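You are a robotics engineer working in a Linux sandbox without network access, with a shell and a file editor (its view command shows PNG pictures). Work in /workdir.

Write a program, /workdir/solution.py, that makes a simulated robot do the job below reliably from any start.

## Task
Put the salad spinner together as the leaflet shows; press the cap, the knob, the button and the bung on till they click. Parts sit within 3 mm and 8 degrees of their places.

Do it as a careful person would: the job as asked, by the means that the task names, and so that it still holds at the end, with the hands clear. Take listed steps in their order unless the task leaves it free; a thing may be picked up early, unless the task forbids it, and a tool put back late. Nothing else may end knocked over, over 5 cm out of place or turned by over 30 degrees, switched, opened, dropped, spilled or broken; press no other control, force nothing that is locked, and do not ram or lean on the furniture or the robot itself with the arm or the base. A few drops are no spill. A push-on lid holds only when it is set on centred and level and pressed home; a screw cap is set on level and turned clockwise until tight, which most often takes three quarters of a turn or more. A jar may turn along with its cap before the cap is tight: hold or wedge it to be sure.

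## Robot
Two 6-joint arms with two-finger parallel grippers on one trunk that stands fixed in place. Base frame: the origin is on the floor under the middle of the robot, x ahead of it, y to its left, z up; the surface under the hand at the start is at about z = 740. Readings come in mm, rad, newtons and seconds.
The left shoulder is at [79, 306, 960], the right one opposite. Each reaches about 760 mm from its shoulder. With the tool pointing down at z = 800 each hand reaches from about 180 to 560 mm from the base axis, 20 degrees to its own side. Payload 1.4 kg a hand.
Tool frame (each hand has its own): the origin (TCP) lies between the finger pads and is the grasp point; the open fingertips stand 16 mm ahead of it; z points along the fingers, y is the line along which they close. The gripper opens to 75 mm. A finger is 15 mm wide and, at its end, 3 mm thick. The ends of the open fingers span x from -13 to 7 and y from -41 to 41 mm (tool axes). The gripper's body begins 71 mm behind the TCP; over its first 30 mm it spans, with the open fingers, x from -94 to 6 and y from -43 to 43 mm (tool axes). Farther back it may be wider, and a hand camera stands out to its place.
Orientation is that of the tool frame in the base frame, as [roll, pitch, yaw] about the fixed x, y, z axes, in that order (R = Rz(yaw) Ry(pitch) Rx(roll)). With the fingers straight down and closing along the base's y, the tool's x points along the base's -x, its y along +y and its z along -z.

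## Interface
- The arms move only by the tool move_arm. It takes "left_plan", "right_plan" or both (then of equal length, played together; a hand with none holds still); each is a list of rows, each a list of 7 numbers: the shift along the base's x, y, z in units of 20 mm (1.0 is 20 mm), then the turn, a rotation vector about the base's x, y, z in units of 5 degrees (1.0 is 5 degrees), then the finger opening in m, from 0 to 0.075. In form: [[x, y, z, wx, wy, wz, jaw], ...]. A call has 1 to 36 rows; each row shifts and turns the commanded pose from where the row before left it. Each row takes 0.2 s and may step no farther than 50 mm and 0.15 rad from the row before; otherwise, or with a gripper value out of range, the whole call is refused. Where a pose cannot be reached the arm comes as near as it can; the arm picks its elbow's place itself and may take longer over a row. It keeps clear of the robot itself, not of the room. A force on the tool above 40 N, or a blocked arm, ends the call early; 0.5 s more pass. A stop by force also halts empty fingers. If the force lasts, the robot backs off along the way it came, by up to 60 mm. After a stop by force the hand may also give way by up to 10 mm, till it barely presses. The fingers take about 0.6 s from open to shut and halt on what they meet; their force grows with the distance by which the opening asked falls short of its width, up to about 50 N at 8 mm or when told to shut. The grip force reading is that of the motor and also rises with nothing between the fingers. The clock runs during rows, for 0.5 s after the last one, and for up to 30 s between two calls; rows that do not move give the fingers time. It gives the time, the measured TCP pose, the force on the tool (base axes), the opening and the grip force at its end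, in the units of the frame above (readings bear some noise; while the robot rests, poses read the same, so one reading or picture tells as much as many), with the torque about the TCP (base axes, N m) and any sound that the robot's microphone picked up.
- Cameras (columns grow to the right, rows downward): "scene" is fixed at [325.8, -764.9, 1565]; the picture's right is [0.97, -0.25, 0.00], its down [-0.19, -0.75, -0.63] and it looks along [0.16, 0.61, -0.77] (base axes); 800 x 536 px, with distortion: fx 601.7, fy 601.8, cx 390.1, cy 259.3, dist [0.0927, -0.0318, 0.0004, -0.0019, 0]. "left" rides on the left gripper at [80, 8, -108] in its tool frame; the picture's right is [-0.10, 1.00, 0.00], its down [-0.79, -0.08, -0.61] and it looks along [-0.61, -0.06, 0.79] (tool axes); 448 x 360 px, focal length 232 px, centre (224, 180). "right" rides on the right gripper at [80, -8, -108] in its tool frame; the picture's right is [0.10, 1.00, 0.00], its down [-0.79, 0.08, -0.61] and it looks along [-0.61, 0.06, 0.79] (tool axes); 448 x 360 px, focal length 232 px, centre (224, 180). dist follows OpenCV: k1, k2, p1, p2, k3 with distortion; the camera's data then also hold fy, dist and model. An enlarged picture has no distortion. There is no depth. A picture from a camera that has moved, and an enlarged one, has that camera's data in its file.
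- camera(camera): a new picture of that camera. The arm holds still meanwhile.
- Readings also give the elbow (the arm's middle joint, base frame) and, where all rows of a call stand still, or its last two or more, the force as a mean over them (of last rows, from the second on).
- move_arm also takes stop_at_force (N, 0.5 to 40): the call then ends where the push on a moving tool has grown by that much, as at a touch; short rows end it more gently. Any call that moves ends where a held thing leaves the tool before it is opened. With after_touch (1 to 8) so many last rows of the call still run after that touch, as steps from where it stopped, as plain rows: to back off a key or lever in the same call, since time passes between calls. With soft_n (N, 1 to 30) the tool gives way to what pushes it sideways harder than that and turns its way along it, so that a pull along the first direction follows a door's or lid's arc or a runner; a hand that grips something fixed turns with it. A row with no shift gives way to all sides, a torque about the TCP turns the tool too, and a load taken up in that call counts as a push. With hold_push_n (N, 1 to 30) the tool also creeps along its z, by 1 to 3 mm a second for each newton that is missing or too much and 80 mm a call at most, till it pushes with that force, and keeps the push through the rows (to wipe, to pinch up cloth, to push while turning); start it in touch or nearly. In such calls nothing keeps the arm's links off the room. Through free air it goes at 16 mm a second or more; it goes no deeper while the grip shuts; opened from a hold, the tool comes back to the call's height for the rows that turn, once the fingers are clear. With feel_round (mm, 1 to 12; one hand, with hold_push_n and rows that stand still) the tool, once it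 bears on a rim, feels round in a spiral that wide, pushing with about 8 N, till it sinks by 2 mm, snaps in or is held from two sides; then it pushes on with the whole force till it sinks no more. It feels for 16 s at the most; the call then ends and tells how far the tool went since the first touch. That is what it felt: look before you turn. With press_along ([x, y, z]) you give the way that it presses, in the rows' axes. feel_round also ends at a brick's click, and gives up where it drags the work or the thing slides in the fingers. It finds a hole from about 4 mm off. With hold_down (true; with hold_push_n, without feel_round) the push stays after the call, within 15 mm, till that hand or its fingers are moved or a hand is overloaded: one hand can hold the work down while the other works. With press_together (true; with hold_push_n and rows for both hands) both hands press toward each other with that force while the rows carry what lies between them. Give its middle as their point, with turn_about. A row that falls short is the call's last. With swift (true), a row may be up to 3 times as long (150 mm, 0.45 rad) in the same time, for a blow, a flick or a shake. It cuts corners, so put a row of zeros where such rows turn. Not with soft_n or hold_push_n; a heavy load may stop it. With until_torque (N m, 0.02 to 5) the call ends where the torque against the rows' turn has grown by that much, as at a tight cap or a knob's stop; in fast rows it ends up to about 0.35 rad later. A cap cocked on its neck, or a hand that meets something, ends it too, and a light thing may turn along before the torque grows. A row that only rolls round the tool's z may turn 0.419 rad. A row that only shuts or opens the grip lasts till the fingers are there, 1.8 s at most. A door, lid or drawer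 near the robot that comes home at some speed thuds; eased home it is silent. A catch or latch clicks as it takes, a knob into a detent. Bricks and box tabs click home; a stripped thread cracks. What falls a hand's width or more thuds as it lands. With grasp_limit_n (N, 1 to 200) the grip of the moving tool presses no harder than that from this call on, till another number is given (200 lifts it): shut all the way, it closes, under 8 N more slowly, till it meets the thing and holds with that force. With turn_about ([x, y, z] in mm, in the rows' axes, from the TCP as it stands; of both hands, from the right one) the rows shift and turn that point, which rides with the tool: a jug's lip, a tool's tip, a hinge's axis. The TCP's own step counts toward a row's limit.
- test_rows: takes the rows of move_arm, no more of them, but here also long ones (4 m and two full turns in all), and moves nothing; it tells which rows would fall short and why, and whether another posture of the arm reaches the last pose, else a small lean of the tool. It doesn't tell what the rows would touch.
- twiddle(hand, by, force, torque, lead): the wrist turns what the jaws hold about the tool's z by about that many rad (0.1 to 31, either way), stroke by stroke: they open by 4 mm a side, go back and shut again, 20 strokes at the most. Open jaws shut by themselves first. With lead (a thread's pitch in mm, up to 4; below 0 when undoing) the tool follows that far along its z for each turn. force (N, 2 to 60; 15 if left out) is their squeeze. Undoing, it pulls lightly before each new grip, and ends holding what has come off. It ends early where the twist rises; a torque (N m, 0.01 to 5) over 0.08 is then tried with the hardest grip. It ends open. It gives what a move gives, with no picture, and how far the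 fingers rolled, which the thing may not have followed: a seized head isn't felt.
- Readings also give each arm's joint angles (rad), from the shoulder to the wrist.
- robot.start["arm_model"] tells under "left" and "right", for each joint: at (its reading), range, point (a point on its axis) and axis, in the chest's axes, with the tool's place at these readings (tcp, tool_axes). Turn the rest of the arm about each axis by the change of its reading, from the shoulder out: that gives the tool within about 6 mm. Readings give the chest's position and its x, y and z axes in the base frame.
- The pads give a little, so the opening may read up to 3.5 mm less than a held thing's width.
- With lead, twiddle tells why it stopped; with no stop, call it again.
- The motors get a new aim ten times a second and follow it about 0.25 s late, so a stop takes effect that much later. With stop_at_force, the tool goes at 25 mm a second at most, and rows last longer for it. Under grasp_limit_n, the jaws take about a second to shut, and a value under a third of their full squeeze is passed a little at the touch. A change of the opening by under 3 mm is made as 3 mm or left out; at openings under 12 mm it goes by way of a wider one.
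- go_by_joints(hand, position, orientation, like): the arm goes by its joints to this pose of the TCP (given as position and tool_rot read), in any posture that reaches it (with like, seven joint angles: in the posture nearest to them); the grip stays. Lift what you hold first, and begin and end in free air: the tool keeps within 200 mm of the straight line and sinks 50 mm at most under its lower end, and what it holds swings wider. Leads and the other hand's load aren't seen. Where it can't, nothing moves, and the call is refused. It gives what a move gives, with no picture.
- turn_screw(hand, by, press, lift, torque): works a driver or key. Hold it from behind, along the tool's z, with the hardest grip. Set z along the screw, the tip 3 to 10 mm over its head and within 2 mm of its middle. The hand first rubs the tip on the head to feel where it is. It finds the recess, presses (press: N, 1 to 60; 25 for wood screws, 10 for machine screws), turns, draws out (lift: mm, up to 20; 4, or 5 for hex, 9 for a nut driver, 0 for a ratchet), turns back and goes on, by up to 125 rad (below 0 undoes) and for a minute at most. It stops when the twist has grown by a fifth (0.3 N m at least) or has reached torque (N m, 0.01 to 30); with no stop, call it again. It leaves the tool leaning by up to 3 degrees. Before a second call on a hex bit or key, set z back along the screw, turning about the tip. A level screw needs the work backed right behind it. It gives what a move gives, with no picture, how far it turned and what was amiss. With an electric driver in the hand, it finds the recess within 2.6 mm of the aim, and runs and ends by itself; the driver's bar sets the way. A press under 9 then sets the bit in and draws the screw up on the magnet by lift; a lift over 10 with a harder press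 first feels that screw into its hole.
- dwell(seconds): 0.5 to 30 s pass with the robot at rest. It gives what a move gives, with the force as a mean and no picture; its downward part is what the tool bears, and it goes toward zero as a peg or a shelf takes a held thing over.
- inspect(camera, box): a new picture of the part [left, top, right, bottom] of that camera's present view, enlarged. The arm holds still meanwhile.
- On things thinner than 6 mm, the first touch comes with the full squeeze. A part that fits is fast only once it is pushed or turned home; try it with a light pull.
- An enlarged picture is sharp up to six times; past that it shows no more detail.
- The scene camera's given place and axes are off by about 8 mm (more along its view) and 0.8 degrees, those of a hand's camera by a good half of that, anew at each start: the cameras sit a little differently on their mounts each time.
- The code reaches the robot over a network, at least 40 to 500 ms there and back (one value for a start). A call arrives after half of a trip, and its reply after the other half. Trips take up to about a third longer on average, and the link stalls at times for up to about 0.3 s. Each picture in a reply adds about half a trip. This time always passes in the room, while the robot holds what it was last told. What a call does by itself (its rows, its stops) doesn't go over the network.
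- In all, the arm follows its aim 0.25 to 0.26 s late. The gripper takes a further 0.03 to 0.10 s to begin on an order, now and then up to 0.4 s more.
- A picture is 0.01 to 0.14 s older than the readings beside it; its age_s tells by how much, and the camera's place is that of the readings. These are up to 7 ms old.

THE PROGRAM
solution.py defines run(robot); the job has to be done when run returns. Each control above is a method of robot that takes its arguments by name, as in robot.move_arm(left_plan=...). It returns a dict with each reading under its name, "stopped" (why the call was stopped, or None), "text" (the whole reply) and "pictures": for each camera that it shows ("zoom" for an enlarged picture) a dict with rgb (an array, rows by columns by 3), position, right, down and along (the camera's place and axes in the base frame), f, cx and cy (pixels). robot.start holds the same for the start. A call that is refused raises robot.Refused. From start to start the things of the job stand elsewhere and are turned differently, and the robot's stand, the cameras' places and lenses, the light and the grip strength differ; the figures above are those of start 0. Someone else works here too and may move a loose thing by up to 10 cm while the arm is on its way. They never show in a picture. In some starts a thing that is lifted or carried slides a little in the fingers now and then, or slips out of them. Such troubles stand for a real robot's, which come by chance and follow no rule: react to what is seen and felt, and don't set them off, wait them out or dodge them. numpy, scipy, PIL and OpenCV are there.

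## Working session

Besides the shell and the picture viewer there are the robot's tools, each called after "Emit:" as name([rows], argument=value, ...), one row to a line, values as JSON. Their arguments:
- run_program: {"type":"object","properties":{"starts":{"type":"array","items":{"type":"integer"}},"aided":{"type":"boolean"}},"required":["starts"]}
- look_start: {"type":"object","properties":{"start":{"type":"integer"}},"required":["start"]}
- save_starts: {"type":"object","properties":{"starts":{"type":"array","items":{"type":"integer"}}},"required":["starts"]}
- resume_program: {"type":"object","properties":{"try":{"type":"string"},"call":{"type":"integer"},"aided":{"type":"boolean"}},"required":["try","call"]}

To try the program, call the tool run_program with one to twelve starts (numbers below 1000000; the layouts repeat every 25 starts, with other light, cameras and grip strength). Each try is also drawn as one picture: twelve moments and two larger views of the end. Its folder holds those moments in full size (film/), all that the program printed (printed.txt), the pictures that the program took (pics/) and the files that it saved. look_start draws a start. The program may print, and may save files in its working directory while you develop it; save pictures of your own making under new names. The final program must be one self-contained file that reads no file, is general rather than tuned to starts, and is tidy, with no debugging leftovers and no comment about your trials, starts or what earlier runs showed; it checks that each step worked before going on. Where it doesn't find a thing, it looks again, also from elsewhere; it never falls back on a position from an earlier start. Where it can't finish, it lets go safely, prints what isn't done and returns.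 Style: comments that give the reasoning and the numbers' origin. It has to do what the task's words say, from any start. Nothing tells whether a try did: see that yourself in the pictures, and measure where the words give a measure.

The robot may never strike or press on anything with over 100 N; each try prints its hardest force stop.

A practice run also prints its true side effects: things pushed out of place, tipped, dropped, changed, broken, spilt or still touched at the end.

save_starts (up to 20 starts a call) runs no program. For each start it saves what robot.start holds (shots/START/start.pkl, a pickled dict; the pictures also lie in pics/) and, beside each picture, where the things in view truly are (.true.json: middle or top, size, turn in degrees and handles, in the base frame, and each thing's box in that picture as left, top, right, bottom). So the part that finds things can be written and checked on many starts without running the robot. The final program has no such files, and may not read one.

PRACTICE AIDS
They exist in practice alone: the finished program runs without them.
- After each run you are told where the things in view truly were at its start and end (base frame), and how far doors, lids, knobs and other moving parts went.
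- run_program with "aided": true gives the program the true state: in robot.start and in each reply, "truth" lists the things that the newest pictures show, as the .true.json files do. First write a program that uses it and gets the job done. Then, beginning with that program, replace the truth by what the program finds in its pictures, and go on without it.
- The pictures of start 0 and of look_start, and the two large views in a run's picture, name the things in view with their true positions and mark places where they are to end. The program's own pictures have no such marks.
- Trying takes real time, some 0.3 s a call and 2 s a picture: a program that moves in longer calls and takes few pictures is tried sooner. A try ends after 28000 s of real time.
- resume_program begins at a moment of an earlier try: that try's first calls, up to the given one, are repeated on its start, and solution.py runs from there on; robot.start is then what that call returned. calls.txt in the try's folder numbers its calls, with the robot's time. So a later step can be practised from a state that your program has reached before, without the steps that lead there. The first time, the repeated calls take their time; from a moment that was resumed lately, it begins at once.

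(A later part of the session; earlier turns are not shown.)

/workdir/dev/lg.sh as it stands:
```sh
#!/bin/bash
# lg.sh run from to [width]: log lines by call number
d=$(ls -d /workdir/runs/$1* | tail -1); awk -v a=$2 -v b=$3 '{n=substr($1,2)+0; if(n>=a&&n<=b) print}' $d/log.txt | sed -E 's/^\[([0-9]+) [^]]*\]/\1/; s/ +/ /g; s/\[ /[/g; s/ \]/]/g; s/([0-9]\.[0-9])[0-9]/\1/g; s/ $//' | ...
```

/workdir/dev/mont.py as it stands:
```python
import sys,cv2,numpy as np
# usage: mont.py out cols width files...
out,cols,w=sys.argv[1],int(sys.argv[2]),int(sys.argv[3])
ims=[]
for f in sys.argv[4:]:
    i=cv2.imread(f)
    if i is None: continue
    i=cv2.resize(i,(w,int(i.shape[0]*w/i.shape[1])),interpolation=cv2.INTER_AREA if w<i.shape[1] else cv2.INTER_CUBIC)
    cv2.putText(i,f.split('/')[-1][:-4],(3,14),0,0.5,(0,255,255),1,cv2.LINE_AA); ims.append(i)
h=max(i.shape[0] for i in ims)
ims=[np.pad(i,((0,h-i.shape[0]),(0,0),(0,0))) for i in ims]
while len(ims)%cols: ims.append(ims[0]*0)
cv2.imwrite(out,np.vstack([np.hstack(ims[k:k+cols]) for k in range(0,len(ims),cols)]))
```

```bash
cd /workdir; dev/lg.sh 028_start117 380 510 300 | grep -E "^[0-9]+ truth" | cut -c1-200; dev/lg.sh 028_start117 418 426 120| grep -v "not visible"; dev/lg.sh 028_start117 700 720 110 | grep -v "not visible" | grep -v " lid " | head -48; python3 dev/mont.py tmp/m.png 4 400 $(ls runs/028_start117/v/039[0-9][lr].jpg | head -3) $(ls runs/028_start117/v/04{1,2}[0-9]r.jpg | tail -4) $(ls runs/028_start117/v/07[01][0-9][lrs].jpg | tail -5)
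```

```text
387 truth [([421.0, 146.0, 853.0], 0, [844.0, 863.0]), ([461.0, 19.0, 755.0], 26, [737.0, 773.0]), ([382.0, 170.0, 853.0], 0, [844.0, 863.0])] [([394.0, 147.0, 790.0], 0, [740.0, 840.0])]
507 truth [([421.0, 146.0, 853.0], 0, [844.0, 863.0]), ([383.0, 125.0, 853.0], 0, [844.0, 863.0]), ([382.0, 170.0, 853.0], 0, [844.0, 863.0])] []
418 fit right px5.3 planet m0.5 n101 s2.2 ok d [0.4 0.3 2.6] [0.4 0.0 0.2]
418 fit scene px3.6 planet m0.4 n58 s1.8 BAD d [0.2 1.4 -0.1] [0.0 0.1 -0.1]
419 move r 4 [1.1 4.4 -20.7] -> [514.8 -167.6 786.4] F [-6.6 -0.7 2.] w 26.6 0.1
420 fit right px6.5 planet m0.6 n126 s13.3 ok d [-0.9 1.7 1.6] [-0.5 -0.3 0.5]
421 move r 3 [-0.6 2. -3.1] -> [513. -166.1 782.7] F [-3.1 -0.3 1.] w 26.6 0.1
422 move r 4 [-0.6 -1.5 -8.3] -> [513.1 -165.9 778.2] F [-0.1 -1.2 3.9] w 27.4 5.4
423 move r 3 [-4.1 -0.8 -0.2] -> [512.3 -165. 778.3] F [-0.3 -1.2 4.7] w 27.4 4.4
423 at grasp, off [0.8 -0.8 -0.9 -0.3 -0.3 0.1]
424 move r 2 [0. 0. 0.] -> [511.9 -164.2 780.6] F [2.8 -2.3 6.] w 24.8 52.6
425 move r 2 [0. 0. 0.] -> [509.9 -165.6 775.3] F [-5.3 -0.2 1.2] w 33.8 0.0
426 move r 7 [0.5 -0.2 40.2] -> [511. -165.9 810.2] F [0.3 -0.1 -1.] w 33.8 0.1
426 TROUBLE the fingers did not get the planet
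426 ===== planet right from [499. -154. 765.] t90 lean 32>65 w 14 drop 1.0 cost 5.2/5.2
700 fit left px3.2 wheel m0.8 n174 s1.3 ok d [-0.2 -0.2 -0.1] [0.0 -0.0 -0.0]
700 fit left px4.3 knob m0.7 n138 s0.7 ok d [0.0 0.0 0.2] [-0.0 -0.1 0.]
700 fit scene px4.2 wheel m0.8 n335 s0.1 ok d [0.0 -0.0 -0.0] [0.0 0.1 -0.0]
700 fit scene px4.4 knob m0.9 n101 s0.6 ok d [0.1 0.1 0.0] [-0.1 0.1 0.0]
700 fit right px3.4 wheel m0.7 n318 s0.1 ok d [0.0 -0.0 0.1] [0.0 -0. -0.0]
700 fit right px3.7 knob m0.9 n54 s1.3 ok d [-0.0 0.0 0.3] [-0.0 0.0 0.0]
700 seen at [-0.0 2.0 19.6] slant 0.3 doubt 0.2
701 move l 2 [0.2 -2.1 -1.5] -> [369. 129.8 937.2] F [-1.2 2.4 -0.4] w 21.4 52.6
701 steer 18.0 at [0.9 0.7 18.8] slant 0.3 doubt 0.2
702 move l 2 [-1.4 -0.0 -1.4] -> [367.4 130. 935.9] F [1.6 0.5 0.3] w 21.4 52.8
702 steer 18.0 at [-0.4 1.6 17.5] slant 0.4 doubt 0.3
703 move l 2 [0.6 -1.7 0.8] -> [367.7 126.9 935.9] F [-1.1 2.6 -0.7] w 21.4 52.7
703 steer 18.0 at [0.0 -1.7 17.5] slant 0.3 doubt 0.4
704 move l 3 [2.7 -1. -2.3] -> [367.9 127.7 934.8] F [1.3 -1.6 1.3] w 21.4 52.8
704 steer 15.5 at [0.2 -1.0 16.3] slant 0.6 doubt 0.4
705 move l 2 [-0.1 1.1 -0.7] -> [368.5 128.7 934.8] F [1.3 -2. 1.6] w 21.4 53.1
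705 steer 15.3 at [0.7 -0.1 16.3] slant 0.9 doubt 0.4
706 move l 2 [-1.8 0.3 -0.9] -> [368.6 129.5 934.8] F [1.1 -3.5 2.2] w 21.4 53.0
706 steer 15.4 at [1.3 0.7 16.4] slant 1.4 doubt 0.4
707 move l 2 [-1.2 1.4 0.4] -> [369.1 129. 934.9] F [-0.4 -1.3 -0.2] w 21.4 53.2
707 steer 15.8 at [1.5 0.1 17.1] slant 0.9 doubt 0.5
708 move l 3 [-0.8 -2.0 -3.8] -> [368.7 129. 934.2] F [0.7 -3.8 4.3] w 21.4 53.2
708 steer 15.3 at [1.3 0.2 16.1] slant 1.0 doubt 0.5
709 move l 3 [-3.5 2.6 2.0] -> [368. 130. 934.5] F [2.1 -2.5 2.4] w 21.4 53.2
709 steer 16.5 at [0.6 1.1 16.7] slant 1.0 doubt 0.5
710 move l 2 [-0.0 -1.7 -1.5] -> [367.6 129.3 934.1] F [-2. 3.1 2.2] w 21.4 52.9
710 steer 16.2 at [0.5 1.2 16.2] slant 1.0 doubt 0.5
711 move l 3 [3.6 -3.8 -0.4] -> [367.6 127.9 934.1] F [0.8 -0.6 3.8] w 21.4 53.4
711 steer 15.6 at [0.1 -0.6 16.3] slant 0.4 doubt 0.5
712 move l 2 [-0.5 1.1 -0.3] -> [367.5 128. 934.1] F [0.9 -2.4 4.1] w 21.4 53.2
712 steer 16.4 at [0.0 -0.6 16.3] slant 0.3 doubt 0.5
713 move l 2 [-0.0 0.8 0.2] -> [367.5 128.9 934.1] F [0.9 -2.5 4.9] w 21.4 53.2
713 steer 16.6 at [-0.2 -0.2 16.2] slant 0.3 doubt 0.5
714 move l 2 [-1.1 2.2 2.4] -> [367.6 129.1 934.5] F [1.3 -0.2 1.] w 21.4 52.5
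714 steer 16.9 at [-0.3 -0.1 16.7] slant 0.2 doubt 0.5
715 move l 3 [2.1 -1.8 -5.5] -> [368. 128.9 933.6] F [-0.9 -2.4 6.] w 21.4 53.0
715 steer 14.8 at [-0.1 -0.3 15.7] slant 0.3 doubt 0.5
716 move l 2 [0.2 0.4 -2.4] -> [368.8 129.9 933.3] F [-1.7 -2. 7.6] w 21.4 53.1
716 steer 13.7 at [0.3 0.7 15.0] slant 0.5 doubt 0.5
719 fit left px3.3 wheel m0.8 n186 s3.4 ok d [0.5 1. -0.3] [-0.5 0.1 0.2]
719 fit left px4.3 knob m0.9 n136 s2.4 ok d [-0.0 -0.0 1.7] [0.1 -0.0 -0.]
719 fit scene px4.2 wheel m0.8 n301 s0.9 ok d [0.0 0.1 -0.2] [0.3 0.1 0.3]
719 fit scene px4.4 knob m0.9 n102 s0.4 ok d [-0.1 0.0 0.1] [-0.2 -0.3 -0.0]
719 fit right px3.4 wheel m0.7 n297 s1.2 ok d [0.0 0.1 0.2] [0.3 -0.2 -0.8]
719 fit right px3.7 knob m0.9 n61 s0.7 LOOSEALL(m0.9 s12) d [0.3 -1.7 -1.3] [1.1 0.4 0.0]
719 fit left px3.3 wheel m0.8 n216 s0.2 ok d [-0. 0.0 -0.2] [-0.0 0.0 -0.0]
719 fit left px4.3 knob m0.9 n137 s0.8 ok d [0.1 0.2 0.9] [-0.8 -0.2 -0.]
719 fit scene px4.2 wheel m0.8 n335 s0.3 ok d [0.0 0.0 -0.0] [0.1 0.0 -0.0]
```

View /workdir/tmp/m.png

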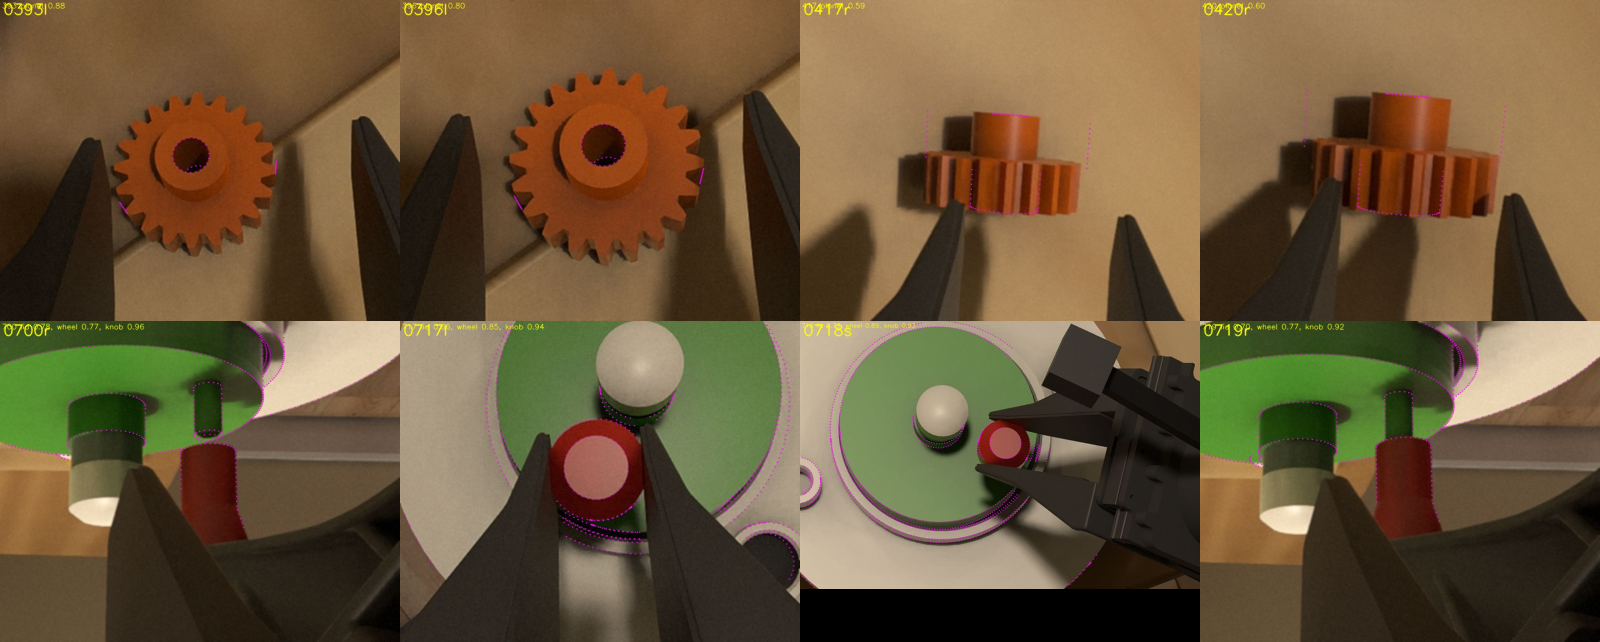

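```bash
cd /workdir; wc -l src/*.py; cat src/10_geometry.py src/20_shapes.py src/30_belief.py
```

```text
   165 src/10_geometry.py
   218 src/20_shapes.py
   220 src/30_belief.py
   214 src/40_fitting.py
   375 src/50_planning.py
   249 src/60_bench.py
   259 src/70_finding.py
   129 src/75_searching.py
   424 src/80_handling.py
   136 src/90_job.py
  2389 total
import contextlib
import functools
import itertools
import re

import cv2
import numpy as np
from scipy.spatial import ConvexHull, cKDTree
from scipy.spatial.transform import Rotation

# ======================================================================================
# Poses (4 x 4 matrices; mm and rad) and the arms' kinematics
# ======================================================================================

UP = np.array([0.0, 0.0, 1.0])
DEG = np.pi / 180


class Trouble(Exception):
    """A step did not work out; the caller may try again."""


def norm(v):
    return np.linalg.norm(v, axis=-1)


def unit(v):
    v = np.asarray(v, float)
    return v / (norm(v)[..., None] + 1e-12)


def wrap(angle):
    return (angle + np.pi) % (2 * np.pi) - np.pi


def skew(v):
    return np.array([[0, -v[2], v[1]], [v[2], 0, -v[0]], [-v[1], v[0], 0]])


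def rotation(vector):
    return cv2.Rodrigues(np.array(vector, float))[0]


def rotation_vector(R):
    return Rotation.from_matrix(R).as_rotvec()


def pose(position=(0, 0, 0), R=None):
    T = np.zeros(np.shape(position)[:-1] + (4, 4)) + np.eye(4)
    T[..., :3, 3] = position
    if R is not None:
        T[..., :3, :3] = R
    return T


def about(axis, angle):
    """The pose, or stack of poses, that turns about axis 0, 1 or 2."""
    T = np.tile(np.eye(4), np.shape(angle) + (1, 1))
    i, j = (axis + 1) % 3, (axis + 2) % 3
    T[..., i, i] = T[..., j, j] = np.cos(angle)
    T[..., j, i] = np.sin(angle)
    T[..., i, j] = -np.sin(angle)
    return T


def inverse(T):
    return np.linalg.inv(T)


def put(T, points):
    return np.asarray(points, float) @ T[:3, :3].T + T[:3, 3]


def raised(T, height):
    return pose(UP * height) @ T


def nudged(T, step):
    """T shifted by step[:3] and turned about its own origin by step[3:]."""
    return pose(T[:3, 3] + step[:3], rotation(step[3:]) @ T[:3, :3])


def step_to(goal, T):
    """The step that nudges T into goal."""
    return np.r_[goal[:3, 3] - T[:3, 3], rotation_vector(goal[:3, :3] @ T[:3, :3].T)]


def lever(offset):
    """Carries a small motion (shift, turn) of a body over to the point at this offset."""
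    A = np.eye(6)
    A[:3, 3:] = -skew(offset)
    return A


def both(R):
    """Turns the shift and the turn of a small motion into other axes."""
    return np.kron(np.eye(2), R)


def tilt_of(T):
    return np.arccos(np.clip(T[2, 2], -1, 1))


def yaw_of(T):
    return np.arctan2(T[1, 0], T[0, 0])


def towards(axis):
    """The shortest turn that takes the z axis into this one."""
    side = np.cross(UP, axis)
    side = unit(side) if norm(side) > 1e-6 else np.array([1.0, 0, 0])
    return rotation(side * np.arccos(np.clip(axis[2], -1, 1)))


def leaning(heading, lean):
    """A tool that points down, leaning with its fingers along heading, the camera behind."""
    return about(2, heading) @ about(1, np.pi - lean)


# Lengths and ranges are those of robot.start["arm_model"]. The joints as counted here:
# azimuth, shoulder, elbow bend, wrist pitch, wrist swing, roll.
ARM_BASE = {"left": np.array([60.0, 300, 960]), "right": np.array([60.0, -300, 960])}
SHOULDER_OUT, UPPER_ARM, FOREARM, FOREARM_KINK, WRIST_LINK = 20.0, 264.0, 252.2, 0.2402, 74.0
TCP_FROM_WRIST = np.array([44.0, 0, 165.5])
# The least bend keeps the arm 5 mm short of straight, where it could not correct its reach.
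JOINT_LOW = np.array([-2.0, -1.536, 0.28, -1.536, -1.3, -2.059])
JOINT_HIGH = np.array([2.0, 2.059, 2.81, 1.536, 1.3, 2.059])


def joints_for(side, T, least_bend=0.0):
    """Joint angles for a tool pose or a stack of them. Beyond reach, the arm points that way."""
    wrist = T[..., :3, 3] - T[..., :3, :3] @ TCP_FROM_WRIST - ARM_BASE[side]
    azimuth = np.arctan2(wrist[..., 1], wrist[..., 0])
    local = about(2, -azimuth) @ T
    pitch = np.arctan2(local[..., 0, 2], local[..., 2, 2]) % (2 * np.pi)
    swing = -np.arcsin(np.clip(local[..., 1, 2], -1, 1))
    roll = np.arctan2(local[..., 1, 0], local[..., 1, 1])
    out = norm(wrist[..., :2]) - SHOULDER_OUT - WRIST_LINK * np.sin(pitch)
    up = wrist[..., 2] - WRIST_LINK * np.cos(pitch)
    cosine = (out ** 2 + up ** 2 - UPPER_ARM ** 2 - FOREARM ** 2) / (2 * UPPER_ARM * FOREARM)
    bend = np.arccos(np.clip(cosine, -1, np.cos(least_bend)))
    shoulder = np.arctan2(out, up) - np.arctan2(FOREARM * np.sin(bend),
                                                UPPER_ARM + FOREARM * np.cos(bend))
    return np.stack([azimuth, shoulder, bend, pitch - shoulder - bend - FOREARM_KINK, swing, roll], -1)


def links_at(side, q):
    """The frames after each of the six joints, and last the tool's."""
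    T, frames = pose(ARM_BASE[side]), []
    offsets = [(0, 0, 0), (SHOULDER_OUT, 0, 0), UP * UPPER_ARM, UP * FOREARM, UP * WRIST_LINK, (0, 0, 0)]
    for offset, axis, angle in zip(offsets, (2, 1, 1, 1, 0, 2), q + [0, 0, 0, FOREARM_KINK, 0, 0]):
        T = T @ pose(offset) @ about(axis, angle)
        frames.append(T)
    return frames + [T @ pose(TCP_FROM_WRIST)]


def tool_at(side, q):
    return links_at(side, q)[-1]


def joint_effects(side, q):
    """The tool's small motion (shift, turn) for each joint's."""
    *links, tool = links_at(side, q)
    axes = np.array([T[:3, axis] for T, axis in zip(links, (2, 1, 1, 1, 0, 2))])
    return np.c_[np.cross(axes, tool[:3, 3] - np.array(links)[:, :3, 3]), axes].T

# ======================================================================================
# Shapes: the parts, the boards and the hand
# ======================================================================================


class Turned:
    """Solids of revolution about upright axes, each (x, y, profile).

    A profile lists (radius, height) from the bottom, up the outside and over the top.
    The circles at the radius `teeth` are those of a gear's jagged rim."""

    def __init__(self, *solids, teeth=None):
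        bands, creases, cloud = [], [], []
        for x, y, profile in solids:
            p = np.array(profile, float)
            run = np.diff(p, axis=0)
            normals = unit(run[:, ::-1] * [1, -1])
            bands += [(x, y, *a, *b, *n) for a, b, n in zip(p, p[1:], normals)]
            closed = np.allclose(p[0], p[-1])
            for i, corner in enumerate(p[:len(p) - closed]):
                a, b = normals[i - 1 if i or closed else 0], normals[min(i, len(normals) - 1)]
                bend = np.arctan2(a[0] * b[1] - a[1] * b[0], a @ b)
                if not closed and i in (0, len(p) - 1):
                    bend = np.pi / 2  # an open end meets another solid
                if corner[0] > 0:
                    creases.append((x, y, *corner, *a, *b, bend))
        self.bands, self.creases, self.teeth = np.array(bands), np.array(creases), teeth
        for x, y, r0, z0, r1, z1, _, _ in bands:
            gap = np.clip(max(r0, r1) / 7, 3, 9)
            for share in np.linspace(0, 1, int(np.hypot(r1 - r0, z1 - z0) / gap) + 2):
                r = r0 + share * (r1 - r0)
                a = np.linspace(0, 2 * np.pi, int(2 * np.pi * r / gap) + 1, endpoint=False)
                cloud += zip(x + r * np.cos(a), y + r * np.sin(a), 0 * a + z0 + share * (z1 - z0))
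        # The outward-facing bands' hulls together make the silhouette.
        ring = about(2, np.arange(0, 360, 15) * DEG)[:, :3, 0]
        self.hulls = [np.r_[r0 * ring + (x, y, z0), r1 * ring + (x, y, z1)]
                      for x, y, r0, z0, r1, z1, outward, _ in bands if outward > 0.05]
        self.cloud = np.unique(np.round(cloud, 2), axis=0)
        self.radius, self.height = norm(self.cloud[:, :2]).max(), self.cloud[:, 2].max()
        self.middle = UP * self.height / 2
        self.size = np.hypot(self.radius, self.height / 2)
        self.large = self.radius > 20

    def top(self, points):
        """The height of the upper surface over or under each point, leaving out pins and sockets."""
        _, _, r0, z0, r1, z1, _, _ = self.bands[(self.bands[:, 7] > 0.05) & (self.bands[:, 2] > 15)].T
        share = (norm(points[:, None, :2]) - r0) / (r1 - r0)
        heights = z0 + np.clip(share, 0, 1) * (z1 - z0)
        return np.where((share >= 0) & ((share <= 1) | (r1 < 15)), heights, -np.inf).max(1)

    def blocks(self, points, eye):
        """Which of the lines from the points to the eye run through the shape."""
        x0, y0, r0, z0, r1, z1 = self.bands[:, :6].T
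        x, y, z = points[:, :1] - x0, points[:, 1:2] - y0, points[:, 2:] - z0
        dx, dy, dz = unit(eye - points).T[..., None]
        flat = z0 == z1
        with np.errstate(all="ignore"):
            t = -z / dz
            r = np.hypot(x + t * dx, y + t * dy)
            hit = flat & (t > 0) & ((r - r0) * (r - r1) <= 0)
            slope = (r1 - r0) / np.where(flat, 1, z1 - z0)
            r = r0 + slope * z
            a, b = dx * dx + dy * dy - (slope * dz) ** 2, x * dx + y * dy - r * slope * dz
            root = np.sqrt(b * b - a * (x * x + y * y - r * r))
            for t in ((-b - root) / a, (-b + root) / a):
                share = (z + t * dz) / (z1 - z0)
                hit |= ~flat & (t > 0) & (share >= 0) & (share <= 1)
        return hit.any(1)

    def edges(self, eye, gap):
        """Points on the creases and outlines that the eye sees, their tangents, and their
        outward normals (zero where the edge is no outline)."""
        creases = self.creases
        if self.teeth and gap < 1.5:  # so fine a look would see the single teeth
            creases = creases[creases[:, 2] != self.teeth]
        counts = np.clip(2 * np.pi * creases[:, 2] / gap, 10, 240).astype(int)
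        a = np.concatenate([np.arange(n) * 2 * np.pi / n for n in counts])
        c = np.repeat(creases, counts, axis=0)
        out = np.c_[np.cos(a), np.sin(a), 0 * a]
        points = out * c[:, 2:3] + c[:, [0, 1, 3]]
        sides = out * c[:, 4:5] + UP * c[:, 5:6], out * c[:, 6:7] + UP * c[:, 7:8]
        one, other = ((side * (eye - points)).sum(1) > 0 for side in sides)
        outline = (one != other) & (c[:, 8] > 0)
        sharp = np.abs(c[:, 8]) > 32 * DEG  # a softer bend shows only as an outline
        rows = [np.c_[points, -out[:, 1], out[:, 0], 0 * a, sum(sides), outline][outline | one & other & sharp]]
        for x, y, r0, z0, r1, z1, nr, nz in self.bands[self.bands[:, 6] > 0.05]:
            grazing = (r0 - nz * (eye[2] - z0) / nr) / np.hypot(eye[0] - x, eye[1] - y)
            if abs(grazing) >= 1:
                continue
            n = int(np.clip(np.hypot(r1 - r0, z1 - z0) / gap, 1, 40))
            for a in np.arctan2(eye[1] - y, eye[0] - x) + np.arccos(grazing) * np.array([-1, 1]):
                out = np.array([np.cos(a), np.sin(a), 0])
                run = out * (r1 - r0) + UP * (z1 - z0)
                rows.append(np.c_[out * r0 + (x, y, z0) + (np.arange(n)[:, None] + 0.5) / n * run,
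                                  np.tile(np.r_[run, out * nr + UP * nz, 1], (n, 1))])
        rows = np.vstack(rows)
        rows = rows[~self.blocks(rows[:, :3] + 0.15 * rows[:, 6:9], eye)]
        return rows[:, :3], unit(rows[:, 3:6]), rows[:, 6:9] * rows[:, 9:]


class Wire:
    """Straight edges along paths of points."""

    def __init__(self, *paths):
        self.lines = [pair for path in paths for pair in itertools.pairwise(np.array(path, float))]
        self.middle = np.mean(self.lines, axis=(0, 1))
        self.size = norm(np.array(self.lines) - self.middle).max()

    def edges(self, eye, gap):
        rows = [np.r_[a + share * (b - a), unit(b - a)] for a, b in self.lines
                for share in np.linspace(0, 1, int(norm(b - a) / gap) + 3)[1:-1]]
        rows = np.array(rows)
        return rows[:, :3], rows[:, 3:], 0 * rows[:, 3:]


def lathe(*profile, teeth=None):
    return Turned((0, 0, profile), teeth=teeth)


def pin(x, y, radius, foot, top):
    return x, y, [(radius, foot), (radius, top - 1), (radius - 1, top), (0, top)]


def dome(radius, foot):
    return [(radius, foot), (0.93 * radius, foot + 1.1), (0.78 * radius, foot + 1.9), (0.45 * radius, foot + 2.7),
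            (0, foot + 3)]


def socket(x, outer, inner, foot, top):
    return x, 0, [(outer, foot), (outer, top), (inner + 1, top), (inner, top - 1), (inner, foot)]


# The parts' measures come from enlarged pictures of them.
PLANET_PINS = [25.5 * np.array([np.cos(a), np.sin(a)]) for a in np.radians([90, 210, 330])]
BRAKE_X, BUNG_X, CRANK_X = -73.0, 73.0, 33.0
SHAPES = {
    "bowl": lathe((0, 0), (66, 0), (72, 5), (90, 100), (87, 100), (68.5, 5), (3.5, 5), (3.5, 30), (0, 30)),
    "basket": lathe((4.5, 0), (62, 0), (78, 78), (76, 78), (60.7, 4), (9, 4), (9, 20),
                    (4.5, 20), (4.5, 0)),
    "plate": lathe((0, 0), (72, 0), (72, 5.3), (79, 5.3), (79, 8.3), (5.95, 8.3), (5.95, 73.1), (5, 74.3), (0, 74.3)),
    "lid": Turned((0, 0, [(6.7, 8), (92, 8), (92, 0), (95, 0), (95, 11), (53, 11), (53, 23),
                          (49, 23), (48, 22), (48, 11), (6.7, 11), (6.7, 8)]),
                  socket(BRAKE_X, 11, 6.4, 11, 25), socket(BUNG_X, 14.5, 10.8, 11, 19),
                  *[pin(x, y, 3, 11, 27) for x, y in PLANET_PINS]),
    "sun": lathe((6.5, 0), (11.8, 0), (11.8, 10), (9.4, 10), (9.4, 19), (6.5, 19), (6.5, 0), teeth=11.8),
    "planet": lathe((3.5, 0), (16.4, 0), (16.4, 10), (7, 10), (7, 19), (3.5, 19), (3.5, 0), teeth=16.4),
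    "wheel": Turned((0, 0, [(6.7, 0), (47, 0), (47, 25), (12, 25), (12, 37), (6.7, 37), (6.7, 0)]),
                    pin(CRANK_X, 0, 4, 25, 41)),
    "collar": lathe((6.5, 0), (11, 0), (11, 9), (6.5, 9), (6.5, 0)),
    "knob": lathe((0, 17), (4.3, 17), (4.3, 0), (7.8, 0), (7.8, 17.7), (11.4, 30), (11.4, 44), (6.9, 49), (0, 49)),
    "cap": lathe((0, 9), (6.4, 9), (6.4, 0), (12, 0), *dome(12, 12)),
    "plunger": lathe((0, 0), (5, 0), (6, 1), (6, 22.4), (5, 23.4), (0, 23.4)),
    "button": lathe((0, 17), (11.4, 17), (11.4, 0), (15, 0), *dome(15, 20)),
    "bung": lathe((0, 0), (9.3, 0), (10.5, 1.2), (10.5, 6), (14.5, 6), (14.5, 9), (6.5, 9), (6.5, 22),
                  (5.5, 23), (0, 23)),
}
REVERSIBLE = "collar", "plunger"  # the same either way up
TABLE_Z, BOARD_Z = 740.0, 748.0
BOARD_HALF = np.array([167.5, 150.0])
BOARD = Wire([(x, y, 0) for x, y in BOARD_HALF * [(1, 1), (1, -1), (-1, -1), (-1, 1), (1, 1)]])


class Convex:
    """The hull of some points, thought larger by pad."""

    def __init__(self, points, pad=0.0):
        hull = ConvexHull(np.array(points, float))
        self.corners, self.pad = hull.points[hull.vertices], pad
        self.planes = np.unique(np.round(hull.equations, 4), axis=0)
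        self.middle = (self.corners.min(0) + self.corners.max(0)) / 2
        self.size = norm(self.corners - self.middle).max() + pad

    def distance(self, points):
        """A lower bound of each point's distance, negative inside."""
        return (points @ self.planes[:, :3].T + self.planes[:, 3]).max(1) - self.pad

    def blocks(self, points, eye, margin):
        above = points @ self.planes[:, :3].T + self.planes[:, 3] - margin
        rate = (eye - points) @ self.planes[:, :3].T
        crossing = -above / np.where(rate == 0, 1e-9, rate)
        return np.where(rate < 0, crossing, 0).max(1, initial=0) < np.where(rate < 0, 1, crossing).min(1, initial=1)


def box(xs, ys, zs, pad=0.0):
    return Convex(list(itertools.product(xs, ys, zs)), pad)


# A finger as its own camera shows it: (z, x of its slanting back, thickness). Its front
# edge runs straight at x = 6. The pad grips about the point PAD.
FINGER = [(13.2, -7.1, 3.0), (-11.8, -28.6, 7.6), (-45.5, -57.7, 21.9), (-71, -72, 26)]
PAD = np.array([-1.5, 0, 10])
HAND_BODY = box((-94, 6), (-43, 43), (-101, -71), 3)  # as the robot's description gives it
WRIST = Convex([(x, y, z) for z, r in ((-101, 32), (-190, 62), (-275, 62))
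                for x in (-44 - r, -44 + r) for y in (-r, r)], 3)
BOOM = box((-15, 80), (-12, 12), (-126, -112), 3)
CAMERA_BOX = box((72, 101), (-19, 19), (-131, -102), 3)
SIGHT = Convex([(x, y, z) for x, z, r in ((70, -90, 3), (14, -8, 7)) for y in (-r, r) for x in (x - r, x + r)])  # camera to pads
ARM_LINK = box((-55, 55), (-45, 45), (-40, 300))


@functools.cache
def hand_pieces(width):
    """Convex pieces of the hand at this opening, in the tool's frame; the fingers come first."""
    pieces = []
    for side in (1, -1):
        rings = [[(x, side * (width / 2 + y), z) for x in (6, back) for y in (0, thick)]
                 for z, back, thick in FINGER]
        tip = [(6, side * (width / 2 + y), 16) for y in (0, 2.5)]
        pieces += [Convex(tip + rings[0] + rings[1]), Convex(rings[1] + rings[2] + rings[3])]
    return pieces + [HAND_BODY, WRIST, BOOM, CAMERA_BOX]


def finger_edges(width):
    """The edges of the open fingers that their own camera sees best."""
    paths = [[(6, 2.5, 16), (6, 7.6, -11.8), (6, 21.9, -45.5)],
             [(4.7, 0.13, 16), (-7.1, -0.35, 13.2), (-36.5, 1.2, -20.9)]]
    return Wire(*[[(x, side * (width / 2 + y), z) for x, y, z in path] for path in paths for side in (1, -1)])

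# ======================================================================================
# What is believed of the cameras, arms and things: one Kalman filter over them all
# ======================================================================================


def spread(shift, turn):
    """Standard deviations of a pose, from mm and degrees (each one figure or three)."""
    return np.r_[np.broadcast_to(shift, 3), np.broadcast_to(turn, 3) * DEG]


class Belief:
    """The joint covariance of the errors of all members."""

    def __init__(self):
        self.cov, self.members = np.zeros((0, 0)), []

    def join(self, member, sigma):
        start = len(self.cov)
        self.cov = np.pad(self.cov, (0, len(sigma)))
        self.members.append(member)
        slot = slice(start, len(self.cov))
        self.cov[slot, slot] = np.diag(np.square(sigma))
        return slot

    def fade(self, slot, keep, sigma):
        """Keeps a share of what is known of these errors, and adds fresh ones."""
        self.cov[slot] *= np.reshape(keep, (-1, 1))
        self.cov[:, slot] *= keep
        self.cov[slot, slot] += np.diag(np.square(sigma))

    def learn(self, J, info, pull):
        """Takes in a measurement of J @ errors, as its information and information @ value."""
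        gain = self.cov @ J.T @ inverse(np.eye(len(J)) + info @ J @ self.cov @ J.T)
        self.cov -= gain @ info @ J @ self.cov
        self.cov = (self.cov + self.cov.T) / 2
        for member in self.members:
            member.correct((gain @ pull)[member.slot])

    def between(self, origin, frame):
        """The frame's pose in origin's, and how that depends on the errors."""
        (A, JA), (B, JB) = origin.frame(), frame.frame()
        return inverse(A) @ B, both(A[:3, :3].T) @ (JB - lever(B[:3, 3] - A[:3, 3]) @ JA)


class Frame:
    """An uncertain pose, relative to a parent or to the room."""

    def __init__(self, belief, local, sigma, parent=None):
        self.belief, self.local, self.parent = belief, local, parent
        self.slot = belief.join(self, sigma)

    @property
    def pose(self):
        return self.parent.pose @ self.local if self.parent else self.local

    def frame(self):
        """The pose in the room, and its small motion for each error in the belief."""
        P, J = self.parent.frame() if self.parent else (np.eye(4), np.zeros((6, len(self.belief.cov))))
        J = lever(P[:3, :3] @ self.local[:3, 3]) @ J
        J[:, self.slot] += both(P[:3, :3])
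        return P @ self.local, J

    def correct(self, step):
        self.local = nudged(self.local, step)

    def attach(self, parent):
        """Lets it ride on another parent from where it is."""
        self.local, J = self.belief.between(parent, self) if parent else self.frame()
        self.parent = parent
        self.belief.cov[self.slot] = J @ self.belief.cov
        self.belief.cov[:, self.slot] = self.belief.cov @ J.T

    def doubt(self, sigma):
        """It may have moved by so much, in its parent's axes."""
        self.belief.fade(self.slot, 1.0, sigma)

    def reset(self, local, sigma, parent=None):
        self.local, self.parent = local, parent
        self.belief.fade(self.slot, 0.0, sigma)


class Thing(Frame):
    def __init__(self, belief, kind, name=None):
        super().__init__(belief, np.eye(4), np.zeros(6))
        self.kind, self.name, self.shape = kind, name or kind, SHAPES.get(kind, BOARD)
        self.known = False  # whether its pose means anything

    @property
    def middle(self):
        return put(self.pose, self.shape.middle)

    def rides_on(self, frame):
        return self is frame or isinstance(self.parent, Thing) and self.parent.rides_on(frame)

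    def lose(self):
        """It is no longer where it was thought to be; that place is kept as a hint."""
        self.attach(None)
        self.known = False

    def loosen(self, share=1.0, alone=False):
        """Allows that it has been nudged, alone or with what it rides on."""
        if isinstance(self.parent, Arm):  # the pads hold it along y, but let it slide and swivel
            self.doubt(share * spread((2, 0.3, 2), (1.5, 6, 1.5)))
        elif self.parent:  # on its guide it has a few tenths of play, and spins
            self.doubt(share * spread((0.5, 0.5, 1), (0.7, 0.7, 7)))
        else:
            self.doubt(share * spread((2.5, 2.5, 0.3), (0.3, 0.3, 4)))
        if self.parent and not alone:
            self.parent.loosen(share)


def stated_pose(picture):
    axes = np.c_[picture["right"], picture["down"], picture["along"]]
    return pose(picture["position"], Rotation.from_matrix(axes).as_matrix())


class Camera(Frame):
    def __init__(self, belief, name, picture, sigma, arm=None):
        self.mount = inverse(arm.read) @ stated_pose(picture) if arm else stated_pose(picture)
        super().__init__(belief, self.mount, sigma, arm)
        self.name, self.f, self.centre = name, picture["f"], np.array([picture["cx"], picture["cy"]])
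        self.extent = np.array(picture["rgb"].shape[1::-1])
        self.distortion = np.array(picture.get("dist", np.zeros(5)), float)


class Arm:
    """An arm's readings, and the model of where its tool truly is.

    The truth differs from the readings by an offset in each joint, a sag that grows with
    the joint's lever arm, gear play, a shift of the arm's base, a shift of the fingers on
    the flange, and a small rest that changes as the arm travels. The sizes below are those
    that the hand cameras show when they look at the same things from many postures."""

    OFFSET, SAG, PLAY, BASE, FLANGE, REST = (slice(0, 6), slice(6, 12), slice(12, 18),
                                             slice(18, 21), slice(21, 24), slice(24, 30))
    BACKLASH = np.array([0.08, 0, 0, 0, 0.12, 0.07]) * DEG
    PLAY_SIGMA = np.array([0.04, 0.02, 0.02, 0.04, 0.06, 0.05]) * DEG
    REST_SIGMA = spread(0.7, 0.13)
    # Friction keeps each joint so far behind its aim, as the readings after small steps show. The
    # first three joints also slip by as much at random, so only half of their lag is made up for.
    LAG, MADE_UP = np.array([1.2, 4.8, 3.3, 11, 8.6, 12]) / 1000, np.array([0.6, 0.6, 0.6, 1, 1, 1])

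    def __init__(self, belief, side, start):
        self.belief, self.side, self.errors = belief, side, np.zeros(30)
        self.slot = belief.join(self, np.r_[
            np.array([0.4, 1, 1.7, 2.5, 1.2, 1.7]) * DEG, np.array([0, 0.6, 1.2, 0.8, 0.8, 0]) * DEG,
            self.PLAY_SIGMA, [9, 6, 6], [1, 0.7, 1], self.REST_SIGMA])
        self.read, self.load, self.lash, self.lag, self.aim = None, None, np.zeros(6), np.zeros(6), np.zeros(6)
        self.take_reading(start)
        self.jaw = 75.0  # the opening asked for
        # The hand cameras sit some 4 mm and 0.4 degrees off their stated mounts.
        self.camera = Camera(belief, side, start["pictures"][side], spread(4.5, 0.4), self)

    def take_reading(self, reply):
        self.width, self.force = reply[self.side + "_width"], np.array(reply[self.side + "_contact_force"])
        self.take_pose(pose(reply[self.side + "_position"],
                            Rotation.from_euler("xyz", reply[self.side + "_tool_rot"]).as_matrix()))

    def take_pose(self, read):
        q = joints_for(self.side, read)
        if self.read is not None:
            self.lash = np.clip(self.lash - (q - self.q), -self.BACKLASH, self.BACKLASH)
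            step = step_to(read, self.read)
            self.forget(self.PLAY, np.maximum(np.abs(q - self.q) - 0.001, 0) / 0.006, self.PLAY_SIGMA)
            self.forget(self.REST, np.full(6, norm(step[:3]) / 200 + norm(step[3:]) / 0.8), self.REST_SIGMA)
        self.read, self.q = read, q
        self.correct(0)

    def aims(self, poses):
        """The poses to ask for, so that the tool reads these: before a joint turns back, its aim
        has to cross the lag to the other side."""
        aims, last, q, extra, before = [], self.read, self.q, np.zeros(6), self.lag
        for T in poses:
            turn = joints_for(self.side, T) - q
            slack = np.where(np.abs(turn) > 0.001, np.sign(turn) * self.LAG - self.lag, 0) * self.MADE_UP
            self.lag, extra = np.clip(self.lag + slack + turn, -self.LAG, self.LAG), extra + slack
            aims += [nudged(end, joint_effects(self.side, at) @ extra) for end, at in ((last, q), (T, q + turn))]
            last, q = T, q + turn
        self.aim = q + before + extra
        return aims

    def review_lag(self):
        """After a short step, where the joints have got to tells as much of their lag as the forecast."""
        self.lag = np.clip((self.lag + self.aim - self.q) / 2, -self.LAG, self.LAG)

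    def forget(self, part, travel, sigma):
        keep = np.exp(-travel)
        self.errors[part] *= keep
        start = self.slot.start
        self.belief.fade(slice(start + part.start, start + part.stop), keep, sigma * np.sqrt(1 - keep ** 2))

    def loosen(self, share=1.0):
        """Allows that the tool is farther off than the model has it, as under a push."""
        self.belief.fade(slice(self.slot.start + self.REST.start, self.slot.stop), 1.0, 3 * share * self.REST_SIGMA)

    def correct(self, step):
        self.errors += step
        self.effects = joint_effects(self.side, self.q)
        # Lever arms of the hand's weight, which acts near the wrist, in units of its reach.
        weight = lever(self.read[:3, :3] @ [-30, 0, -120]) @ self.effects
        self.levers = weight[2] / [1, 400, 400, 120, 60, 1]
        e = self.errors
        self.bias = e[self.OFFSET] + e[self.SAG] * self.levers + e[self.PLAY] + self.lash
        self.pose = nudged(self.truly(self.q), e[self.REST])

    def truly(self, q):
        """The tool's true pose when the joints read q."""
        return pose(self.errors[self.BASE]) @ tool_at(self.side, q + self.bias) @ pose(self.errors[self.FLANGE])

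    def joints(self, T, least_bend=0.0):
        """The joints' readings at a true tool pose, or at a stack of them."""
        T = pose(-self.errors[self.BASE]) @ T @ pose(-self.errors[self.FLANGE])
        return joints_for(self.side, T, least_bend) - self.bias

    def frame(self):
        J = np.zeros((6, len(self.belief.cov)))
        J[:, self.slot] = np.c_[self.effects, self.effects * self.levers, self.effects, np.eye(6, 3),
                                both(self.pose[:3, :3])[:, :3], np.eye(6)]
        return self.pose, J
```

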